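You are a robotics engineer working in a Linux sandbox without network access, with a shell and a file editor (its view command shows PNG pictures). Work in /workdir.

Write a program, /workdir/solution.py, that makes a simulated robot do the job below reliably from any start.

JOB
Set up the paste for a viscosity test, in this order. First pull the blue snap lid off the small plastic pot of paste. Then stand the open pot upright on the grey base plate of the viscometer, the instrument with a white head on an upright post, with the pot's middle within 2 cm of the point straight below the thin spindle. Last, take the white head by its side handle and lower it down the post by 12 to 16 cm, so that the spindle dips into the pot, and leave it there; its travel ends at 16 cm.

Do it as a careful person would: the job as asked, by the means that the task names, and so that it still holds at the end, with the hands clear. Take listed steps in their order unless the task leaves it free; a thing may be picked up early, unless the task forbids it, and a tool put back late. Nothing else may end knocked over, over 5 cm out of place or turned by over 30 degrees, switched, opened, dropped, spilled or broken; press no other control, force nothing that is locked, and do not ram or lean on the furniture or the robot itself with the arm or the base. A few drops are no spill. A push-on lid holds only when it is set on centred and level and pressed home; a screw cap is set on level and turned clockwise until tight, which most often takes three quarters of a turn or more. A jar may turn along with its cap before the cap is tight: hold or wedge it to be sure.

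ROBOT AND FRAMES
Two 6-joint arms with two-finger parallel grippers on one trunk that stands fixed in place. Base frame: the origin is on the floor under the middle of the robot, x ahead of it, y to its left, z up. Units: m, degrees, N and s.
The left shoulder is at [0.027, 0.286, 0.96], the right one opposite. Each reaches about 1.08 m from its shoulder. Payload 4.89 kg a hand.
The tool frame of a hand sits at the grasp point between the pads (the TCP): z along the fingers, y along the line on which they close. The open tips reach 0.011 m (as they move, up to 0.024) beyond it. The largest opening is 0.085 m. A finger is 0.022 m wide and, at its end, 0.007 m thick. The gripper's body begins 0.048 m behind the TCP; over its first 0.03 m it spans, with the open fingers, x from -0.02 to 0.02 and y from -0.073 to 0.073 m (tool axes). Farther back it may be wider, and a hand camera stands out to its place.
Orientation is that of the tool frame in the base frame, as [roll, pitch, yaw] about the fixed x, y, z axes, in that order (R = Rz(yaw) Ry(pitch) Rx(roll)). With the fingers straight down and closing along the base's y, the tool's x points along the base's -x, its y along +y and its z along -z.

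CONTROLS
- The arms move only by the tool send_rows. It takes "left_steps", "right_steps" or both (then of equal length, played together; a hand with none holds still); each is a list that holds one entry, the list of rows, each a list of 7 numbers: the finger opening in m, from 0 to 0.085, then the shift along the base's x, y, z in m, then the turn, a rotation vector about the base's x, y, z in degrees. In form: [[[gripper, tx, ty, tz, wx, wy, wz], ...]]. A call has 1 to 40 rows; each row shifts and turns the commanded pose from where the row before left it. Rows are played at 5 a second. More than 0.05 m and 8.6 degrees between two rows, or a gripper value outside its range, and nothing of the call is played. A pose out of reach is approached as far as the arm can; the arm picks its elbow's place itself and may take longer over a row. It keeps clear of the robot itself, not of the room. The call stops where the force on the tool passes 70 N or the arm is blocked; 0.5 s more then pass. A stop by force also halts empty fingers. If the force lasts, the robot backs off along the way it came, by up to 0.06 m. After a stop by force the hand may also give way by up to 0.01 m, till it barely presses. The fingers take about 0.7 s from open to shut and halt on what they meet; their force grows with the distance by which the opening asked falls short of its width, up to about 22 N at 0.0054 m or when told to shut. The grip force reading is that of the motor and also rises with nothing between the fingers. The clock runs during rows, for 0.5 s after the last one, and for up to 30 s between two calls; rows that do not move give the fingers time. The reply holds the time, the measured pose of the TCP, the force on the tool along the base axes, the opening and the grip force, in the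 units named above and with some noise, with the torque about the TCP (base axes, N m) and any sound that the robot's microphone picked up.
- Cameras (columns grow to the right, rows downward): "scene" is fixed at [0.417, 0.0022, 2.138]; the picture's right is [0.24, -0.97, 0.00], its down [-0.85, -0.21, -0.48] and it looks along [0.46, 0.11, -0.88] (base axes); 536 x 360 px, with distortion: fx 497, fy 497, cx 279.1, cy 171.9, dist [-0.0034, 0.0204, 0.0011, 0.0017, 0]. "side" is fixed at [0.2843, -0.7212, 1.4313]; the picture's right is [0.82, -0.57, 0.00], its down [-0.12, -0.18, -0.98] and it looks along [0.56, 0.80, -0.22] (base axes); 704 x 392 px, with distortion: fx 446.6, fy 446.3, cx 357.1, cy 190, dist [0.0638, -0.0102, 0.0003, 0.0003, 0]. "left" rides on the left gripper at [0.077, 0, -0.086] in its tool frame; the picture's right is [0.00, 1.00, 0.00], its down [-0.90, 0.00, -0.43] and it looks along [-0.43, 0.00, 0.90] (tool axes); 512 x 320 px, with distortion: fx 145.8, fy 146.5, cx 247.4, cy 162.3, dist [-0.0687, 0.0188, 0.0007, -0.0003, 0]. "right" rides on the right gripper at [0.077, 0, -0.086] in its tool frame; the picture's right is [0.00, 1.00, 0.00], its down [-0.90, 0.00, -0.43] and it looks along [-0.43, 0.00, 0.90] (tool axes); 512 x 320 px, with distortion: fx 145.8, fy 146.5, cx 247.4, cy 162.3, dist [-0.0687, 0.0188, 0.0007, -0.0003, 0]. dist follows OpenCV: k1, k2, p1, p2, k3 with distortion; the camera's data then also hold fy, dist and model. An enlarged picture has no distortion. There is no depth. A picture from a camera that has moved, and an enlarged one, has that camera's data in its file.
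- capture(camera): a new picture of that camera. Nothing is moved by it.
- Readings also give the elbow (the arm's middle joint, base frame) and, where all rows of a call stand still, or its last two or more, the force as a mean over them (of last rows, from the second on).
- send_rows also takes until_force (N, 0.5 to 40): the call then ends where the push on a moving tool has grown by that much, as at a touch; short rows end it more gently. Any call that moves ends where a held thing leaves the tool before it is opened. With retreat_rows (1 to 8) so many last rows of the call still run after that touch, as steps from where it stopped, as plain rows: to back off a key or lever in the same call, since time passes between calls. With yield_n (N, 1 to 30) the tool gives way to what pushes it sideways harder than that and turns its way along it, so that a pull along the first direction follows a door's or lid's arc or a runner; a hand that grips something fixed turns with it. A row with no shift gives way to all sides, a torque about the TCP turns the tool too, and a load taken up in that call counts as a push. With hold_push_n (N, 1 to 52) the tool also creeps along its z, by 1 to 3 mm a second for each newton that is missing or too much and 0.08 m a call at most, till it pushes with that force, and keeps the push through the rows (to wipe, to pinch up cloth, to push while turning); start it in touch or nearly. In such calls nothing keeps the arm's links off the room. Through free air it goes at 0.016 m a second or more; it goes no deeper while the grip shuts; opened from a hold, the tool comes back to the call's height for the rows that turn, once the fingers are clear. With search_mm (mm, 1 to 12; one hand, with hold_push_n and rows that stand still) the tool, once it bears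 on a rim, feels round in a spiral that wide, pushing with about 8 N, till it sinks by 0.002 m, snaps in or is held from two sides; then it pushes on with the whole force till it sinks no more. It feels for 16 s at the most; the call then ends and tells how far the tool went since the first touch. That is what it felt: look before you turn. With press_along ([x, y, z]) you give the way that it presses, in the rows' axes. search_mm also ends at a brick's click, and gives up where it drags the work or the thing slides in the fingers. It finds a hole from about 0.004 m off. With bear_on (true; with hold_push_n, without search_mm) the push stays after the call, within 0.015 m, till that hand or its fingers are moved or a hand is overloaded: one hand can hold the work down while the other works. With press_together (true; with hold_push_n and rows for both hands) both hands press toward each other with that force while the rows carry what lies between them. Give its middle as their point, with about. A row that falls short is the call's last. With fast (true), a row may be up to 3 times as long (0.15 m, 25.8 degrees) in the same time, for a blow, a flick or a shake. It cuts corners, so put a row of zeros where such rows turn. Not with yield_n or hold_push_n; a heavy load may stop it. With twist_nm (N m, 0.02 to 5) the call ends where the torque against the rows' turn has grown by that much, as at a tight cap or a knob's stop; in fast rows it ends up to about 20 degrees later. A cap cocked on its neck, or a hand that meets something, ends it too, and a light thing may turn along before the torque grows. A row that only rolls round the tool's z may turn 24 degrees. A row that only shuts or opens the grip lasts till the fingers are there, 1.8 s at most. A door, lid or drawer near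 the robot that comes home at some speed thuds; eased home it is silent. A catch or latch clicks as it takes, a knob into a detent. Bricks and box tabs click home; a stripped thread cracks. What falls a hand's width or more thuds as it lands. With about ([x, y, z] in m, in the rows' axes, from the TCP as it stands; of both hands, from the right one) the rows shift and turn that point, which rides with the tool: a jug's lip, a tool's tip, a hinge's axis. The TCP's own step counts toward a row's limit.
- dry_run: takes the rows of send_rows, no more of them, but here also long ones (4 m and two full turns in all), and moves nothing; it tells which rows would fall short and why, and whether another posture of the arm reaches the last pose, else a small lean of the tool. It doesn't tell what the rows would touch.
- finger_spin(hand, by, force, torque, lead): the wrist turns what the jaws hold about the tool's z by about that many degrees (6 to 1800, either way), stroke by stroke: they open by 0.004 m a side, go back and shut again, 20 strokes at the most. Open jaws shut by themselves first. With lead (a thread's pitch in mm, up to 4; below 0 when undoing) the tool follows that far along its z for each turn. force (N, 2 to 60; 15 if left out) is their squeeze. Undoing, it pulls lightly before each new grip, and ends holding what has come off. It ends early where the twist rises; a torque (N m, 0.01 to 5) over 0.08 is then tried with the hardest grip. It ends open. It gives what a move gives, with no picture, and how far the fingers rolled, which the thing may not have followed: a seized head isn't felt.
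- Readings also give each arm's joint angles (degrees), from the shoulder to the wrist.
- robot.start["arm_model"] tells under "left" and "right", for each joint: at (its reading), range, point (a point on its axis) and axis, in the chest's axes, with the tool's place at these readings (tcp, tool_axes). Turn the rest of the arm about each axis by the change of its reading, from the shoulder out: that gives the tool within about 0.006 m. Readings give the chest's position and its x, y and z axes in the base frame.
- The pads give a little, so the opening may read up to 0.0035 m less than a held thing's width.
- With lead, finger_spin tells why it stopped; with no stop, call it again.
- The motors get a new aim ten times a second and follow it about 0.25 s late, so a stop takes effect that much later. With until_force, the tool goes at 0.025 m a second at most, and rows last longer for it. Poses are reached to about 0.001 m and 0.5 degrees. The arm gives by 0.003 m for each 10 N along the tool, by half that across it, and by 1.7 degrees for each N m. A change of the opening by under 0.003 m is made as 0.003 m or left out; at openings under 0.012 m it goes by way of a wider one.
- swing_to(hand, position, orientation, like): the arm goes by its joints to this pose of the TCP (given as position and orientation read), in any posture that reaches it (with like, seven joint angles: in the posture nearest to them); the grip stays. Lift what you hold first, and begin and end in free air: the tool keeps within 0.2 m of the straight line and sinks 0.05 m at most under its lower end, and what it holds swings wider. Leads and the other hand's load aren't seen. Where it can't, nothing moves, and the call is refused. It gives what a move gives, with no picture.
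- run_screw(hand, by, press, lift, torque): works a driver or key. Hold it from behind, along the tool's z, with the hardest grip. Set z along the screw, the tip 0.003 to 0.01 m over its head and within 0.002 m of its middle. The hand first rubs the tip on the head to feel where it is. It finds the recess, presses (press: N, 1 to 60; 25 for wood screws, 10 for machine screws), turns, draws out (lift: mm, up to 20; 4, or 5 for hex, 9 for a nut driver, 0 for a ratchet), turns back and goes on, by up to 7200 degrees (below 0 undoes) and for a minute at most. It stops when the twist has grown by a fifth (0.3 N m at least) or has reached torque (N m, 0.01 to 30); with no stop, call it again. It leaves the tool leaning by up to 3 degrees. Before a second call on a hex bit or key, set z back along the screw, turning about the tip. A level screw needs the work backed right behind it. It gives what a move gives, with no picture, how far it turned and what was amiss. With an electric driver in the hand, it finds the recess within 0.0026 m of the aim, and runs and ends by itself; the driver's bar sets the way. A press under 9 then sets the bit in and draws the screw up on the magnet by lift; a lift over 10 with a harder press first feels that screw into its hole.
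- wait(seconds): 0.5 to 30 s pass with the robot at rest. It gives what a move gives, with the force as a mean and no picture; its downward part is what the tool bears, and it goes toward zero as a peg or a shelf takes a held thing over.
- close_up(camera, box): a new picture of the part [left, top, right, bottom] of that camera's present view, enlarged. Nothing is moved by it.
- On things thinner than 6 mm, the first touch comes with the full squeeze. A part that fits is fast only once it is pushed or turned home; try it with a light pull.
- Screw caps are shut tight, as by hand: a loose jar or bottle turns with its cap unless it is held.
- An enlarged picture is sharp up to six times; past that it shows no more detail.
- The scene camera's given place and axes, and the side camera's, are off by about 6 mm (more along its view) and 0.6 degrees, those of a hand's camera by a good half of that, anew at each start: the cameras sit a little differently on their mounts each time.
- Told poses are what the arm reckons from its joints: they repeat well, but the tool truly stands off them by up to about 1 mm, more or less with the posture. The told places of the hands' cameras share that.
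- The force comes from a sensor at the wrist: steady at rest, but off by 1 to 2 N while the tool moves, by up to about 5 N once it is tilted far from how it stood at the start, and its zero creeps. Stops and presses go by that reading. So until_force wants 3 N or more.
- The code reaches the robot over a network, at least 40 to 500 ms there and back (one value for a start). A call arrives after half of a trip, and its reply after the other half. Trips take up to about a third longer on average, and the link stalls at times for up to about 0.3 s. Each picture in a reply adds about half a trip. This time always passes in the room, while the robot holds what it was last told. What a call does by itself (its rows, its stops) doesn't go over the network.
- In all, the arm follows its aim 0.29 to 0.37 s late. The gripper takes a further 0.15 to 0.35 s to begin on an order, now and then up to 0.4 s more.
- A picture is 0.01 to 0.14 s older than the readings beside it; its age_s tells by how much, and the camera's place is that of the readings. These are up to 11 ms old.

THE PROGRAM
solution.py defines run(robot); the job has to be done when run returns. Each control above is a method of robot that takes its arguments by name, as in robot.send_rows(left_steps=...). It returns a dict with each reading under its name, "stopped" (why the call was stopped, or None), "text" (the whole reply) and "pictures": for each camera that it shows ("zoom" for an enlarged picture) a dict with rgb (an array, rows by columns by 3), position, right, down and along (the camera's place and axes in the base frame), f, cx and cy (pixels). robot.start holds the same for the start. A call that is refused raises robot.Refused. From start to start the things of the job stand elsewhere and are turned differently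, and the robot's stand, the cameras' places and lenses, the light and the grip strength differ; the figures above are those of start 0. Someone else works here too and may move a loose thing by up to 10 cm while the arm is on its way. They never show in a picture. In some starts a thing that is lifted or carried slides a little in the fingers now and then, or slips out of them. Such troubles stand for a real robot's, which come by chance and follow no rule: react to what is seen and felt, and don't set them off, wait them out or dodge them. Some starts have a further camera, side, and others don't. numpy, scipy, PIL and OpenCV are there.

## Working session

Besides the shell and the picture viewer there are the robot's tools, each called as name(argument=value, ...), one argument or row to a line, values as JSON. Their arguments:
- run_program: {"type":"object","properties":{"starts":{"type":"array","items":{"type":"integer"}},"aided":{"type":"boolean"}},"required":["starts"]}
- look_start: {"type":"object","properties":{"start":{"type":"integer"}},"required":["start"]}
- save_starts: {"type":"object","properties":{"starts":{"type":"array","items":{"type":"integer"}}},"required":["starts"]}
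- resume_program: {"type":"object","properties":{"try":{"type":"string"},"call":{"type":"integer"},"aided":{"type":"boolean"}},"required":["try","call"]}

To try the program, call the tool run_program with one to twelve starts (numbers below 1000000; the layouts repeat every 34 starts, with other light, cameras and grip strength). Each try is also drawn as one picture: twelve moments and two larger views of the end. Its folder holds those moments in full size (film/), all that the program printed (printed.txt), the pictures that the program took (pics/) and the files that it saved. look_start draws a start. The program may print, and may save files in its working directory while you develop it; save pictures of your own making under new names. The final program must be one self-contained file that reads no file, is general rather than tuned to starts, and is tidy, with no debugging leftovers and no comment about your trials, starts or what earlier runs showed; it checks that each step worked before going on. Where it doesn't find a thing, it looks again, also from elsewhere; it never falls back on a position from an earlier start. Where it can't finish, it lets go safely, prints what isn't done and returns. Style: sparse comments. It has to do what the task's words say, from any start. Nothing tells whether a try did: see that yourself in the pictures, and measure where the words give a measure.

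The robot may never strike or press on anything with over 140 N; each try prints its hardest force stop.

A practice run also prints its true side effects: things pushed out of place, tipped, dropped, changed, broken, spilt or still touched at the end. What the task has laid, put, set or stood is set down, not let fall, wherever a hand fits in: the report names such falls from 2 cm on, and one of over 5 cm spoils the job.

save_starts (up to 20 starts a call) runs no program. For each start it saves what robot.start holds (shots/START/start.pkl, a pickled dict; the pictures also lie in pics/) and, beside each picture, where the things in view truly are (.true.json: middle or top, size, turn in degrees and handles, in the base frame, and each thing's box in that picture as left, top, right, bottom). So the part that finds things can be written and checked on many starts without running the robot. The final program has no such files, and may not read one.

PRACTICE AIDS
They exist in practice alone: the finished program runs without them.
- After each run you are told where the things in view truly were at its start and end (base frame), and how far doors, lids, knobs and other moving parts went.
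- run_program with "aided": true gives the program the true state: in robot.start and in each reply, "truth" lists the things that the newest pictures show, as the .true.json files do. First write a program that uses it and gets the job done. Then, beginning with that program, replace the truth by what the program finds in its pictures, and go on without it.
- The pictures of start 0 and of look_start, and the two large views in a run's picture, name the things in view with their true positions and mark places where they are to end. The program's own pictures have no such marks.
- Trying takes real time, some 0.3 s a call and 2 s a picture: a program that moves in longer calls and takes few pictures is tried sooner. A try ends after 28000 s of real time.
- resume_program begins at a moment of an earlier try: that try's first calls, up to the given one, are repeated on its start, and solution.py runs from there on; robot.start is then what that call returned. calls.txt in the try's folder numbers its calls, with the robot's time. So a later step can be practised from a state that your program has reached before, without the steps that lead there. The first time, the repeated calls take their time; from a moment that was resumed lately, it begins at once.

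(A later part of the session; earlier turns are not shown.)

```bash
cd /workdir && cat dev/sol.py
```

```text
"""Sets up a pot of paste on a viscometer: lid off, pot under the spindle, head down."""
from itertools import combinations

import cv2
import numpy as np
from scipy.ndimage import map_coordinates
from scipy.optimize import least_squares
from scipy.spatial.transform import Rotation

UP = np.array([0.0, 0.0, 1.0])

# The gripper, in its tool frame.
OPEN = 0.085
CAMERA_MOUNT = np.array([0.077, 0.0, -0.086])
SCREW_HOLES = np.array([[0.02, s * y, z] for s in (-1, 1) for y, z in ((0.0296, -0.0573), (0.024, -0.0639))])

# The pot; heights are above its foot.
POT_WIDTH, LID_WIDTH = 0.067, 0.077
LID_TOP, LID_GRIP, BODY_GRIP = 0.0885, 0.078, 0.04
CLEARANCE = 0.014

# The viscometer, from the point on its plate below the spindle: toward the post, left, up.
BUTTONS, BUTTON_SPACING = np.array([-0.082, 0.0, 0.4245]), 0.044
HANDLE, HANDLE_WIDTH = np.array([0.05, -0.085, 0.434]), 0.0136
PLATE_MIDDLE, PLATE_HALF, PLATE_HEIGHT = np.array([0.0935, 0.0]), np.array([0.1865, 0.1]), 0.016
WORK_SPOT = np.array([-0.23, 0.15, -PLATE_HEIGHT])
LID_SPOT = np.array([-0.21, 0.30, -PLATE_HEIGHT])
TRAVEL = 0.147

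# Places for the left hand to look from (position, yaw, dip); the right hand mirrors them.
LOOKOUTS = [((0.48, 0.22, 1.33), -15, 22), ((0.45, 0.42, 1.25), -30, 45), ((0.5, 0.2, 1.4), 15, 50)]


class Trouble(Exception):
    pass


# ---- Geometry

def unit(v):
    return v / np.linalg.norm(v, axis=-1, keepdims=True)


def flat(v):
    return v * [1, 1, 0]


def apart(a, b):
    return np.linalg.norm(flat(a - b))


def grid(*axes):
    return np.stack(np.meshgrid(*axes, indexing="ij"), -1).reshape(-1, len(axes))


def arc(radius, z, angles):
    return np.c_[radius * np.cos(angles), radius * np.sin(angles), np.full(len(angles), z)]


def pointing(yaw, dip, camera_on_top=False):
    """Tool frame with level jaws and the fingers toward yaw, dipped below the horizon."""
    pitch, roll = 90 + dip, 180 * camera_on_top
    return Rotation.from_euler("ZYZ", [yaw, pitch, roll], degrees=True).as_matrix()


# ---- Vision

TURN = np.linspace(0, 2 * np.pi, 49)
BEARINGS = arc(1, 0, TURN[:-1])[:, :2].T
LID_SHAPE = np.vstack([arc(r, z, TURN) for r, z in ((0.0375, 0), (0.0385, -0.002), (0.0385, -0.009))])


class View:
    def __init__(self, picture, eye=None):
        self.rgb = picture["rgb"].astype(np.float32)
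        self.eye = np.array(picture["position"]) if eye is None else eye
        self.axes = np.array([picture[k] for k in ("right", "down", "along")])
        self.f = np.array([picture["f"], picture.get("fy", picture["f"])])
        self.c = np.array([picture["cx"], picture["cy"]])
        self.dist = np.array(picture.get("dist", np.zeros(5)), float)

    def pixels(self, points):
        p = (points - self.eye) @ self.axes.T
        n = p[..., :2] / np.maximum(p[..., 2:], 1e-3)
        k1, k2, p1, p2 = self.dist[:4]
        r = np.minimum((n * n).sum(-1, keepdims=True), 9)
        return self.c + self.f * (n * (1 + k1 * r + k2 * r * r + 2 * (n @ [p2, p1])[..., None]) + r * [p2, p1])

    def rays(self, pixels):
        n = ((np.asarray(pixels, float) - self.c) / self.f).reshape(-1, 1, 2)
        n = cv2.undistortPoints(n, np.eye(3), self.dist)[:, 0]
        return unit(np.c_[n, np.ones(len(n))] @ self.axes)

    def log_colours(self, blur):
        return np.log(cv2.GaussianBlur(self.rgb, (0, 0), blur) + 8)


def sample(image, pixels, outside=0.0):
    return map_coordinates(image, [pixels[..., 1], pixels[..., 0]], order=1, cval=outside)


def blobs(mask, least):
    count, labels, stats, _ = cv2.connectedComponentsWithStats(mask.astype(np.uint8))
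    return [np.argwhere(labels == i)[:, ::-1] for i in range(1, count) if stats[i, cv2.CC_STAT_AREA] >= least]


def camera_mount(view, frame):
    """Where a hand camera really sits, from the screw holes that it sees in the open fingers."""
    grey = cv2.GaussianBlur(np.log(np.minimum(view.rgb.mean(2), 90) + 4), (0, 0), 2)
    uu, uv, vv = (cv2.Sobel(grey, cv2.CV_32F, *order) for order in ((2, 0), (1, 1), (0, 2)))
    pits = np.maximum(uu + vv - np.hypot(uu - vv, 2 * uv), 0)
    pits = cv2.GaussianBlur(pits / (pits + 0.15), (0, 0), 1)[:-4]
    best = CAMERA_MOUNT
    for span, count in ((0.016, 41), (0.0012, 13)):
        mounts = best + grid(*[np.linspace(-span, span, count)] * 3)
        holes = view.pixels(view.eye + (SCREW_HOLES - mounts[:, None]) @ frame.T)
        score = sample(pits, holes, 0.25).sum(1) - 1500 * ((mounts - CAMERA_MOUNT) ** 2).sum(1)
        best = mounts[score.argmax()]
    return best


def find_lids(view):
    """Middles of the tops of blue things with the lid's outline, best first; their size gives the range."""
    r, g, b = view.log_colours(0.8).transpose(2, 0, 1)
    blue = (g - r > 0.4 * (b - r)) & (b > g) & (b > np.log(45))
    found = []
    for level in (0.24, 0.32, 0.42):
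        mask = cv2.morphologyEx((blue & (b - r > level)).astype(np.uint8), cv2.MORPH_OPEN, np.ones((3, 3)))
        for blob in blobs(mask, 40):
            extent = (blob @ BEARINGS).max(0) + 0.5
            width = (extent + np.roll(extent, len(extent) // 2)).max()
            guess = view.eye + view.rays(blob.mean(0))[0] * LID_WIDTH * view.f[0] / width
            fit = least_squares(lambda p: (view.pixels(p + LID_SHAPE) @ BEARINGS).max(0) - extent,
                                guess, loss="soft_l1", x_scale=0.01, max_nfev=30)
            misfit = np.abs(fit.fun).mean() / width
            area = cv2.contourArea(cv2.convexHull(view.pixels(fit.x + LID_SHAPE).astype(np.float32)))
            if misfit < 0.01 + 0.2 / width and len(blob) > 0.8 * area:
                found.append((misfit, fit.x))
    return [top for _, top in sorted(found, key=lambda item: item[0])]


def pot_edges(distance):
    """Short pieces of the rim, foot and flanks of a pot seen from +x."""
    half = np.arccos(min(0.033 / distance, 0.9))
    z = np.linspace(0.005, 0.075, 13)
    lines = [arc(0.0348, 0.0848, TURN), arc(0.0315, 0.0005, np.linspace(-half, half, 17))]
    lines += [arc(0.032 + 0.025 * z, z, np.full(len(z), angle)) for angle in (-half, half)]
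    return np.concatenate([np.stack([line[:-1], line[1:]], 1) for line in lines])


def fit_pot(view, foot, moves, spans):
    """Foot, lean and score of the pot that best fits the picture's edges.

    Each row of moves is a shift and a turn about the pot's middle, searched over its span."""
    middle = foot + BODY_GRIP * UP
    shape = pot_edges(apart(middle, view.eye)) - BODY_GRIP * UP
    best = np.zeros(len(spans))
    for step, reach in ((0.003, spans), (0.001, [0.004] * len(spans))):
        amounts = best + grid(*[np.arange(-span, span + 1e-6, step) for span in reach])
        middles, leans = middle + amounts @ moves[:, :3], amounts @ moves[:, 3:]
        toward = view.eye - middles
        turns = Rotation.from_rotvec(leans) * Rotation.from_rotvec(np.outer(np.arctan2(toward[:, 1], toward[:, 0]), UP))
        ends = view.pixels(np.einsum("nij,pej->npei", turns.as_matrix(), shape) + middles[:, None, None])
        places, t = ends.mean(2).astype(np.float32), unit(ends[:, :, 1] - ends[:, :, 0])
        blur = max(1.0, float(0.4 * step * view.f[0] / np.linalg.norm(middle - view.eye)))
        image = view.log_colours(blur) * blur
        du, dv = (cv2.remap(cv2.Sobel(image, cv2.CV_32F, *order), places, None, cv2.INTER_LINEAR)
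                  for order in ((1, 0), (0, 1)))
        across = np.linalg.norm(du * t[..., 1:] - dv * t[..., :1], axis=2)
        along = np.linalg.norm(du * t[..., :1] + dv * t[..., 1:], axis=2)
        edge = np.maximum(across - 3 * along, 0)
        score = (edge / (edge + 0.1)).mean(1)
        i = score.argmax()
        best = amounts[i]
    return middles[i] - turns[i].apply(BODY_GRIP * UP), leans[i], score[i]


def is_covered(view, foot):
    """Whether something blue hides the far half of the pot's mouth."""
    x, y, _ = foot - view.eye
    mouth = np.vstack([arc(r, 0.085, np.arctan2(y, x) + np.linspace(-1.3, 1.3, 15)) for r in (0.012, 0.02, 0.028)])
    r, _, b = view.log_colours(1).transpose(2, 0, 1)
    return (sample(b - r, view.pixels(foot + mouth)) > 0.27).mean() > 0.25


def spots(strength, level):
    found = []
    for blob in blobs(strength > level, 2):
        values = strength[blob[:, 1], blob[:, 0]]
        weight = np.clip(values / values.max() - 0.4, 0, 0.2)
        found.append((weight @ blob / weight.sum(), np.sqrt(np.count_nonzero(weight))))
    return found


def button_rays(view):
    """Rays to each red spot and green spot that lie side by side on a light face."""
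    r, g, b = view.log_colours(0.6).transpose(2, 0, 1)
    greens = spots(g - np.maximum(r, (r + b) / 2), 0.11)
    pairs = []
    for red, size in spots(r - np.maximum(g, b), 0.2):
        for green, other in greens:
            if 0.4 < other / size < 2 and 1.3 < np.linalg.norm(red - green) / size < 5:
                face, *buttons = sample(g, np.array([(red + green) / 2, red, green]))
                if face > max(buttons) + 0.1:
                    pairs.append(view.rays([red, green]))
    return pairs


def nearest_point(origins, rays):
    across = np.eye(3) - rays[:, :, None] * rays[:, None, :]
    point = np.linalg.lstsq(across.sum(0), (across @ origins[:, :, None]).sum(0), rcond=None)[0][:, 0]
    return point, np.linalg.norm(across @ (point - origins)[:, :, None], axis=1).max()


def find_buttons(views):
    """Middle of the viscometer's two buttons and the way from green to red, or None."""
    found = []
    for (a, pairs_a), (b, pairs_b) in combinations([(view, button_rays(view)) for view in views], 2):
        eyes = np.array([a.eye, b.eye])
        for rays in (np.stack([one, two], 1) for one in pairs_a for two in pairs_b):
            (red, miss_red), (green, miss_green) = (nearest_point(eyes, pair) for pair in rays)
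            middle, span = (red + green) / 2, red - green
            if (max(miss_red, miss_green) < 0.02 and abs(np.linalg.norm(span) - BUTTON_SPACING) < 0.008
                    and abs(span[2]) < 0.012 and span[1] > 0.025 and 0.65 < middle[0] < 1.15 and abs(middle[1]) < 0.45):
                found.append((middle, unit(flat(span))))
    return max(found, key=lambda item: item[0][2], default=None)


# ---- The arms

class Arm:
    def __init__(self, robot, name):
        self.robot, self.name = robot, name
        self.side = 1 if name == "left" else -1
        self.opening, self.carrying = OPEN, False
        self.note(robot.start)
        self.first_frame = self.frame
        self.first_view = View(robot.start["pictures"][name], np.zeros(3))
        self.mount = camera_mount(self.first_view, self.frame)

    def note(self, reply):
        self.position = np.array(reply[self.name + "_position"])
        self.frame = Rotation.from_euler("xyz", reply[self.name + "_orientation"], degrees=True).as_matrix()
        self.gap = reply[self.name + "_finger_gap"]
        self.flipped = reply[self.name + "_joint angles"][5] < 0
        return reply

    @property
    def ahead(self):
        return self.frame[:, 2]

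    @property
    def base(self):
        return np.array([0.06, 0.42 * self.side, 0.96])

    def bearing(self, point):
        x, y, _ = point - self.base
        return np.degrees(np.arctan2(y, x))

    def posture(self, position, frame, flipped=False, slack=0.0):
        """Joint angles for a pose, and whether it is in reach."""
        upper, fore = 0.425, 0.392
        wrist = position - 0.242 * frame[:, 2] - self.base
        heading = np.arctan2(wrist[1], wrist[0]) + self.side * np.arcsin(0.134 / np.hypot(*wrist[:2]))
        out = np.array([np.cos(heading), np.sin(heading), 0])
        normal = np.cross(UP, out)
        bend = np.arccos(-self.side * frame[:, 2] @ normal) * (-1 if flipped else 1)
        link = np.cross(frame[:, 2], normal) / np.sin(bend)
        r, h = (wrist - 0.1 * link) @ out, (wrist - 0.1 * link)[2]
        elbow = np.arccos(np.clip((r * r + h * h - upper ** 2 - fore ** 2) / (2 * upper * fore), -1, 1))
        lift = np.arctan2(r, h) - np.arctan2(fore * np.sin(elbow), upper + fore * np.cos(elbow))
        pitch = (np.degrees(lift + elbow - np.arctan2(link @ out, link[2])) + 160) % 360 - 70
        roll = -self.side * np.arctan2(frame[:, 1] @ link, -frame[:, 0] @ link)
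        joints = np.degrees([-self.side * heading, lift, 0, elbow, np.radians(pitch), bend, roll])
        return joints, np.hypot(r, h) < 0.803 + slack

    def send(self, rows, **options):
        rows = [[self.opening, *map(float, row)] for row in rows] + [[self.opening] + [0.0] * 6] * 2
        for i in range(0, len(rows), 40):
            reply = self.note(self.robot.send_rows(**{self.name + "_steps": [rows[i:i + 40]]}, **options))
            if reply["stopped"]:
                break
        return reply

    def glide(self, *points, frame=None, step=0.04, **options):
        """Goes through the points, turning to the frame on the last leg. Tells whether it went all the way."""
        rows, start = [], self.position
        for point in points:
            turn = np.zeros(3)
            if frame is not None and point is points[-1]:
                turn = Rotation.from_matrix(frame @ self.frame.T).as_rotvec(degrees=True)
            count = int(max(np.linalg.norm(point - start) / step, np.linalg.norm(turn) / 8)) + 1
            rows += [np.r_[point - start, turn] / count] * count
            start = point
        return not self.send(rows, **options)["stopped"] and np.linalg.norm(self.position - start) < 0.015

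    def go(self, *points, **options):
        if not self.glide(*points, **options):
            raise Trouble(f"the {self.name} arm was stopped on its way")

    def swing(self, position, frame, flipped):
        angles = Rotation.from_matrix(frame).as_euler("xyz", degrees=True)
        like, _ = self.posture(position, frame, flipped)
        self.note(self.robot.swing_to(hand=self.name, position=position.tolist(), orientation=angles.tolist(),
                                      like=like.tolist()))
        if np.linalg.norm(self.position - position) > 0.015:
            raise Trouble(f"the {self.name} arm was stopped in its swing")

    def rest(self, flipped=False):
        """Draws back from the bench. With the wrist flipped, the hand can lie level close above the bench."""
        poses = {False: (np.array([0.45, 0.45 * self.side, 1.25]), pointing(0, 90)),
                 True: (np.array([0.55, 0.35 * self.side, 1.15]), pointing(-20 * self.side, 12, True))}
        position, frame = poses[self.flipped]
        if np.linalg.norm(self.position - position) > 0.01:
            self.go(position, frame=frame)
        if flipped != self.flipped:
            self.swing(*poses[flipped], flipped)

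    def fingers(self, opening, **options):
        self.opening = opening
        self.send([np.zeros(6)] * 2, **options)

    def holds(self, width):
        return abs(self.gap - width) < 0.0045

    def grip(self, width, **options):
        self.fingers(max(width - 0.011, 0), **options)
< truncated lines 329-335 >
...osition - 0.05 * UP, step=0.003, until_force=4)

    def release(self, back, opening=OPEN):
        self.fingers(opening)
        self.carrying = False
        self.go(self.position - back * self.ahead, step=0.025)

    def look(self, at=None, radius=0.0):
        eye = self.position + self.frame @ self.mount
        if at is None:
            return View(self.robot.capture(camera=self.name)["pictures"][self.name], eye)
        size = np.array(self.first_view.rgb.shape[1::-1])
        half = size / 2 * np.clip(self.first_view.f[1] * radius / np.linalg.norm(at - eye) / (size[1] / 2), 1 / 6, 0.8)
        middle = np.clip(self.first_view.pixels(self.first_frame @ self.frame.T @ (at - eye)), half, size - half)
        box = [int(edge) for edge in np.r_[middle - half, middle + half]]
        return View(self.robot.close_up(camera=self.name, box=box)["pictures"]["zoom"], eye)


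# ---- The job

class Job:
    """Places of the pot are those of the middle of its foot."""

    def __init__(self, robot):
        self.robot = robot
        self.left, self.right = self.arms = Arm(robot, "left"), Arm(robot, "right")
        self.spot = self.axes = self.pot = None

    def place(self, offset):
        return self.spot + offset @ self.axes

    def offset(self, point):
        return self.axes @ (point - self.spot)

    def floor(self, point, margin=0.0):
        """Height of the plate or the bench below a point."""
        on_plate = (np.abs(self.offset(point)[:2] - PLATE_MIDDLE) < PLATE_HALF + margin).all()
        return self.spot[2] - (0 if on_plate else PLATE_HEIGHT)

    def fixed_views(self):
        for name in ("scene", "side"):
            if name in self.robot.start["pictures"]:
                yield View(self.robot.capture(camera=name)["pictures"][name])

    def go_to_lookout(self, position, yaw, dip):
        for arm in self.arms:
            arm.go(np.array(position) * [1, arm.side, 1], frame=pointing(yaw * arm.side, dip))

    # -- Finding things

    def find_viscometer(self):
        for lookout in LOOKOUTS:
            self.go_to_lookout(*lookout)
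            rough = find_buttons([*self.fixed_views(), *(arm.look() for arm in self.arms)])
            if rough is None:
                continue
            for arm in self.arms:
                arm.go(rough[0] + [-0.19, 0.15 * arm.side, -0.02], frame=pointing(-35 * arm.side, 38))
            fine = find_buttons([arm.look(rough[0], 0.07) for arm in self.arms])
            if fine is not None:
                middle, left = fine
                self.axes = np.array([np.cross(left, UP), left, UP])
                self.spot = middle - BUTTONS @ self.axes
                return
        raise Trouble("the viscometer was not found")

    def closed_pot_in(self, view, near, within):
        """The closed pot in a picture from afar, where the lid's size only tells the range roughly."""
        level = self.spot[2] - PLATE_HEIGHT + LID_TOP
        for top in find_lids(view):
            stretch = (level - view.eye[2]) / (top[2] - view.eye[2])
            foot = view.eye + stretch * (top - view.eye) - LID_TOP * UP
            if 0.75 < stretch < 1.3 and apart(foot, near) < within:
                return foot
        return None

    def search_closed_pot(self):
        for lookout in [None] + LOOKOUTS:
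            for arm in self.arms:
                arm.rest()
            if lookout:
                self.go_to_lookout(*lookout)
            for views in (self.fixed_views(), (arm.look() for arm in self.arms)):
                for view in views:
                    foot = self.closed_pot_in(view, self.spot, 0.9)
                    if foot is not None:
                        return foot
        raise Trouble("no upright pot with a blue lid was found")

    def see_closed_pot(self, arm):
        for top in find_lids(arm.look(self.pot + LID_TOP * UP, 0.07)):
            if np.linalg.norm(top - LID_TOP * UP - self.pot) < 0.05:
                return top - LID_TOP * UP
        return self.closed_pot_in(arm.look(), self.pot, 0.2)

    def see_open_pot(self, arm):
        for radius, span in ((0.08, 0.03), (0.18, 0.12)):
            view = arm.look(self.pot + BODY_GRIP * UP, radius)
            fits = [fit_pot(view, flat(self.pot) + z * UP, np.eye(6)[:3], [span, span, 0])
                    for z in (self.spot[2], self.spot[2] - PLATE_HEIGHT)]
            foot, _, score = max(fits, key=lambda fit: fit[2])
            if score > 0.52 and abs(foot[2] - self.floor(foot)) < 0.008:
                return foot
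        return None

    def pot_in_hand(self, arm, height):
        """Foot of the held pot, which can slide and swing between the pads, and its lowest point's height."""
        axis, usual = arm.frame[:, 1], arm.position - height * UP
        moves = np.array([[*np.cross(axis, UP), 0, 0, 0], [*UP, 0, 0, 0], [0, 0, 0, *(20 * axis)]])
        foot, lean, score = fit_pot(arm.look(), usual, moves, [0.021, 0.03, 0.03])
        if score < 0.5:
            return usual, usual[2] - 0.01
        return foot, foot[2] - POT_WIDTH / 2 * np.sin(max(np.linalg.norm(lean) - 0.15, 0))

    # -- Handling the pot

    def take(self, arm, frame, height, width, see, stops):
        """Closes in on the pot along the fingers with a look at each stop, and grips it.

        If that fails, the hand is left clear and self.pot is the pot's new place, or None."""
        for back in stops:
            arm.go(self.pot + height * UP - back * frame[:, 2], frame=frame)
            expected, self.pot = self.pot, see(arm)
            if (self.pot is None or apart(self.pot, expected) > (0.04 if back == stops[0] else 0.01)
                    or not arm.posture(self.pot + height * UP, frame, arm.flipped, slack=0.003)[1]):
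                arm.go(arm.position - (stops[0] - back) * arm.ahead)
                return False
        if arm.glide(self.pot + height * UP, frame=frame, step=0.01, until_force=5) and arm.grip(width):
            arm.carrying = True
            return True
        arm.release(stops[0])
        self.pot = see(arm)
        return False

    def carry(self, arm, route, frame, height, width):
        """Carries the pot low along the route, with a look at each stop at how it sits, and stands it down."""
        foot, lowest = self.pot, self.pot[2]
        for stop, goal in enumerate(route):
            way = flat(goal - foot)
            floor = max(self.floor(foot + part * way, 0.04) for part in np.linspace(0, 1, 6))
            raised = arm.position + (floor + CLEARANCE - lowest) * UP
            turn = Rotation.from_matrix(frame @ arm.frame.T).as_rotvec() / (len(route) - stop)
            arm.glide(raised, raised + way, frame=Rotation.from_rotvec(turn).as_matrix() @ arm.frame, step=0.02)
            if not arm.holds(width):
                foot = arm.position
                break
            foot, lowest = self.pot_in_hand(arm, height)
        else:
            arm.set_down(lowest - self.floor(foot))
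        self.pot = flat(foot) + self.floor(foot) * UP
        arm.release(0.11)

    def fetching_frame(self, arm):
        # Far from the viscometer other things may stand close behind the pot: there, come from the inner side.
        direct = arm.bearing(self.pot)
        turn = 70 * arm.side * np.clip((arm.side * self.offset(self.pot)[1] - 0.3) / 0.15, 0, 1)
        for yaw in np.linspace(direct + turn, direct, 4):
            for dip in (60, 52, 45) if yaw != direct else (60, 52, 45, 38, 32):
                if arm.posture(self.pot + LID_GRIP * UP, pointing(yaw, dip))[1]:
                    return pointing(yaw, dip), dip
        raise Trouble("the pot is out of reach")

    def fetch(self):
        """Brings the closed pot to where both hands have room."""
        ahead, left, _ = self.offset(self.pot)
        arm, idle = (self.left, self.right) if left > -0.06 else (self.right, self.left)
        idle.rest()
        if arm.flipped or arm.ahead[2] < -0.95:
            arm.rest()
        frame, dip = self.fetching_frame(arm)
        if not self.take(arm, frame, LID_GRIP, LID_WIDTH, self.see_closed_pot, (0.15, 0.07)):
            return
        corners = [self.pot, self.place(WORK_SPOT)]
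        if abs(left) < 0.2 and ahead > -0.16:
            corners.insert(1, self.place(np.array([-0.17, left + 0.015 * np.sign(left), 0])))
        route = [p for a, b in zip(corners, corners[1:]) for p in np.linspace(a, b, int(apart(a, b) / 0.15) + 2)[1:]]
        self.carry(arm, route, pointing(arm.bearing(route[-1]), dip), LID_GRIP, LID_WIDTH)
        self.pot = self.see_closed_pot(arm)

    def pull_lid(self):
        """The right hand holds the pot; the left pulls the lid off and lays it down. Tells whether the pot is open."""
        left, right = self.arms
        if not right.flipped:
            right.rest()
        left.go(self.pot + 0.21 * UP, frame=pointing(-135, 90))
        if not right.flipped:
            right.rest(flipped=True)
        if not self.take(right, pointing(45, 12, True), BODY_GRIP, POT_WIDTH, self.see_closed_pot, (0.16, 0.08)):
            return False
        for _ in range(3):
            if self.take(left, pointing(-135, 90), LID_TOP - 0.002, LID_WIDTH, self.see_closed_pot, (0.045,)):
                self.lay_lid_aside()
            self.pot = flat(right.position) + self.floor(right.position) * UP
            if right.holds(POT_WIDTH) and not is_covered(right.look(), self.pot):
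                return True
        right.release(0.16)
        return False

    def lay_lid_aside(self):
        left, goal = self.left, self.place(LID_SPOT)
        popped = "pop" in left.send([[0, 0, 0.004, 0, 0, 0]] * 5)["text"]
        over = left.position + 0.008 * UP
        beside = over + 0.1 * unit(flat(goal - over))
        # Without the pop the lid may still be on, so then the hand feels its way.
        if left.holds(LID_WIDTH):
            left.glide(over, beside, goal + 0.03 * UP, **({} if popped else {"until_force": 5}))
        if left.holds(LID_WIDTH):
            left.set_down(0)
        left.release(0.03)
        left.go(flat(left.position) + (goal[2] + 0.21) * UP)

    # -- The three steps

    def take_lid_off(self):
        for _ in range(10):
            if self.pot is None:
                self.pot = self.search_closed_pot()
            if apart(self.pot, self.place(WORK_SPOT)) > 0.02:
                self.fetch()
            elif self.pull_lid():
                return
        raise Trouble("the lid did not come off")

    def go_watching(self):
        self.left.go(self.place(np.array([-0.27, 0.25, 0.355])), frame=pointing(-45, 45))

    def find_open_pot(self, near):
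        for arm in (self.right, self.left):
            self.pot = near
            self.pot = self.see_open_pot(arm)
            if self.pot is not None:
                return
        raise Trouble("the open pot was not found standing upright")

    def stand_pot(self):
        right = self.right
        self.go_watching()
        for _ in range(7):
            if not right.carrying:
                near = self.pot
                if not right.flipped:
                    right.rest(flipped=True)
                frame = pointing(right.bearing(near), 12, True)
                if not self.take(right, frame, BODY_GRIP, POT_WIDTH, self.see_open_pot, (0.18, 0.09)):
                    self.find_open_pot(near if self.pot is None else self.pot)
                    continue
            route = [self.spot]
            if self.offset(self.pot)[0] < -0.17:
                route.insert(0, self.place(np.array([-0.145, 0.03, 0])))
            self.carry(right, route, pointing(right.bearing(self.spot), 12, True), BODY_GRIP, POT_WIDTH)
            self.find_open_pot(self.pot)
            if apart(self.pot, self.spot) < 0.009:
                return
        raise Trouble("the pot does not stand under the spindle")

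    def head_travel(self, expected):
        top = self.place(BUTTONS)
        for at, radius in ((top - expected * UP, 0.06), (top - 0.08 * UP, 0.14)):
            view = self.left.look(at, radius)
            for rays in button_rays(view):
                point, miss = nearest_point(np.array([view.eye, top]), np.array([unit(rays.sum(0)), UP]))
                if miss < 0.01 and -0.02 < top[2] - point[2] < 0.18:
                    return top[2] - point[2]
        raise Trouble("the head's buttons cannot be seen")

    def take_handle(self, travel):
        right = self.right
        frame = self.axes.T @ pointing(40, 8)
        grip = self.place(HANDLE) - travel * UP - 0.008 * frame[:, 2]
        right.opening = 0.04
        right.go(grip - 0.2 * frame[:, 2], frame=frame)
        right.go(grip - 0.05 * frame[:, 2], frame=frame)
        return right.glide(grip, step=0.01, until_force=6) and right.grip(HANDLE_WIDTH)

    def lower_head(self):
        """Tells whether the head is down with the spindle in the pot; if the pot has moved, the head stays up."""
        left, right = self.arms
        stood, zero, travel = self.see_open_pot(left), self.head_travel(0), 0.0
        right.go(right.position - 0.1 * right.ahead + 0.05 * UP)
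        right.rest()

        def pot_in_place():
            now = self.see_open_pot(left)
            if now is not None:
                self.pot = now
            return now is not None and stood is not None and apart(now, stood) < 0.007

        for _ in range(4):
            if self.take_handle(travel):
                goal = TRAVEL + 0.003 if pot_in_place() else 0.0
                right.glide(right.position - (goal - travel) * UP, step=0.005, until_force=20)
            right.release(0.14, opening=0.04)
            travel = self.head_travel(TRAVEL) - zero
            in_place = pot_in_place()
            if in_place and abs(travel - TRAVEL) < 0.01:
                print(f"Done: the pot stands under the spindle and the head is {100 * travel:.1f} cm down.")
                return True
            if not in_place and travel < 0.02:
                right.opening = OPEN
                return False
        raise Trouble(f"the head is {100 * travel:.1f} cm down")

    def let_go(self):
        for arm in self.arms:
            try:
                if arm.carrying:
                    arm.glide(arm.position - 0.12 * UP, step=0.004, until_force=4)
                if arm.opening < OPEN:
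                    arm.release(0.12, opening=min(arm.gap + 0.025, OPEN))
            except (Trouble, self.robot.Refused):
                pass


def run(robot):
    job = Job(robot)
    to_do = ["pull the lid off", "stand the pot under the spindle", "lower the head"]
    done = 0
    try:
        job.find_viscometer()
        job.take_lid_off()
        for _ in range(3):
            done = 1
            job.stand_pot()
            done = 2
            if job.lower_head():
                return
        done = 1
        raise Trouble("the pot does not stay in place")
    except (Trouble, robot.Refused) as trouble:
        job.let_go()
        print(f"Not done: {', '.join(to_do[done:])} ({trouble}).")
```

```bash
cd /workdir && cat dev/harness.py && cat dev/lg.sh && ls runs
```

```text
# ======== practice harness ========
import pickle as _pk, sys as _sys
np.set_printoptions(precision=4, suppress=True, linewidth=200)
_LOG = []
def _log(*a):
    with open('log.txt', 'a') as f: print(*a, file=f)
def _chain():
    f = _sys._getframe(2); o = []
    while f and f.f_code.co_name != 'run':
        if not f.f_code.co_name.startswith(('<', '_', 'w_')) and f.f_code.co_name not in ('send', 'glide', 'go'): o.append(f.f_code.co_name)
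        f = f.f_back
    return '>'.join(o[::-1][-3:])
class _Proxy:
    def __init__(s, r): s._r = r; s.start = r.start; s.Refused = r.Refused; s.T = {}; s.st = dict(r.start); s.n = 0; s._truth(r.start)
    def _truth(s, r):
        for t in r.get('truth', []): s.T[t['name']] = t
        n = [t['name'] for t in r.get('truth', [])]
        return ' '.join(f"{k[-3:]}={s.T[k]['centre']}/{s.T[k].get('tilt')}" for k in ('mixing cup', 'lid') if k in n)
    def __getattr__(s, name):
        def call(**kw):
            s.n += 1
            try: r = getattr(s._r, name)(**kw)
            except s.Refused as e: _log(s.n, _chain(), name, 'REFUSED', e); raise
            tr = s._truth(r); s.st.update({k: v for k, v in r.items() if k.startswith(('left_', 'right_', 'time'))})
            if name in ('capture', 'close_up'):
                _LOG.append(dict(n=s.n, tag=_chain(), cam=kw['camera'], pic=list(r['pictures'].values())[0], T=dict(s.T), st=dict(s.st)))
                _log(s.n, _chain(), name, kw['camera'], tr)
            else:
                h = kw.get('hand') or ('left' if 'left_steps' in kw else 'right')
                extra = [l[:60] for l in r['text'].split('\n') if l.startswith(('heard',))]
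                _log(s.n, f"t{r['time_s']}", _chain(), h[0], r[h + '_position'], 'F', r[h + '_force'], 'g', r[h + '_finger_gap'], tr, ('STOP ' + r['stopped'][:110]) if r['stopped'] else '', extra or '')
            return r
        return call
def _wrap(f, name):
    def w_(*a, **k):
        r = f(*a, **k); _log('      ', name, '->', r); return r
    return w_
fit_pot = _wrap(fit_pot, 'fit_pot'); find_lids = _wrap(find_lids, 'find_lids'); find_buttons = _wrap(find_buttons, 'find_buttons')
Job.head_travel = _wrap(Job.head_travel, 'travel')
_run = run
def run(robot):
    p = _Proxy(robot)
    for c, pic in robot.start['pictures'].items(): _LOG.append(dict(n=0, tag='start', cam=c, pic=pic, T=dict(p.T), st=dict(p.st)))
    try: _run(p)
    finally:
        _pk.dump(_LOG, open('data.pkl', 'wb')); print('calls', p.n, 'time', p.st['time_s'])
#!/bin/bash
# usage: lg.sh run_dir [from] [to]
sed -e 's/array(//g; s/np.float[0-9]*(//g; s/take_lid_off>//; s/stopped in row [0-9]* ([a-z]* hand): //' /workdir/runs/$1/log.txt | sed -n "${2:-1},${3:-999}p" | cut -c1-${W:-215}
003_start0
004_start0
005_start1
005_start10
005_start2
005_start20
005_start21
005_start25
005_start26
005_start28
005_start29
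005_start3
005_start6
005_start9
006_start25
006_start6
007_start25
007_start6
```

```bash
cd /workdir && sed -n 322,340p dev/sol.py && cat dev/sol.py dev/harness.py > solution.py && python -c "import ast;ast.parse(open('solution.py').read())"
```

```text
    def holds(self, width):
        return abs(self.gap - width) < 0.0045

    def grip(self, width, **options):
        self.fingers(max(width - 0.011, 0), **options)
        return self.holds(width)

    def set_down(self, drop):
        """Lowers until what it holds touches, which is expected after the given drop."""
        if drop > 0.025:
            self.glide(self.position - (drop - 0.015) * UP)
        self.glide(self.position - 0.05 * UP, step=0.003, until_force=4)

    def release(self, back, opening=OPEN):
        self.fingers(opening)
        self.carrying = False
        self.go(self.position - back * self.ahead, step=0.025)
```

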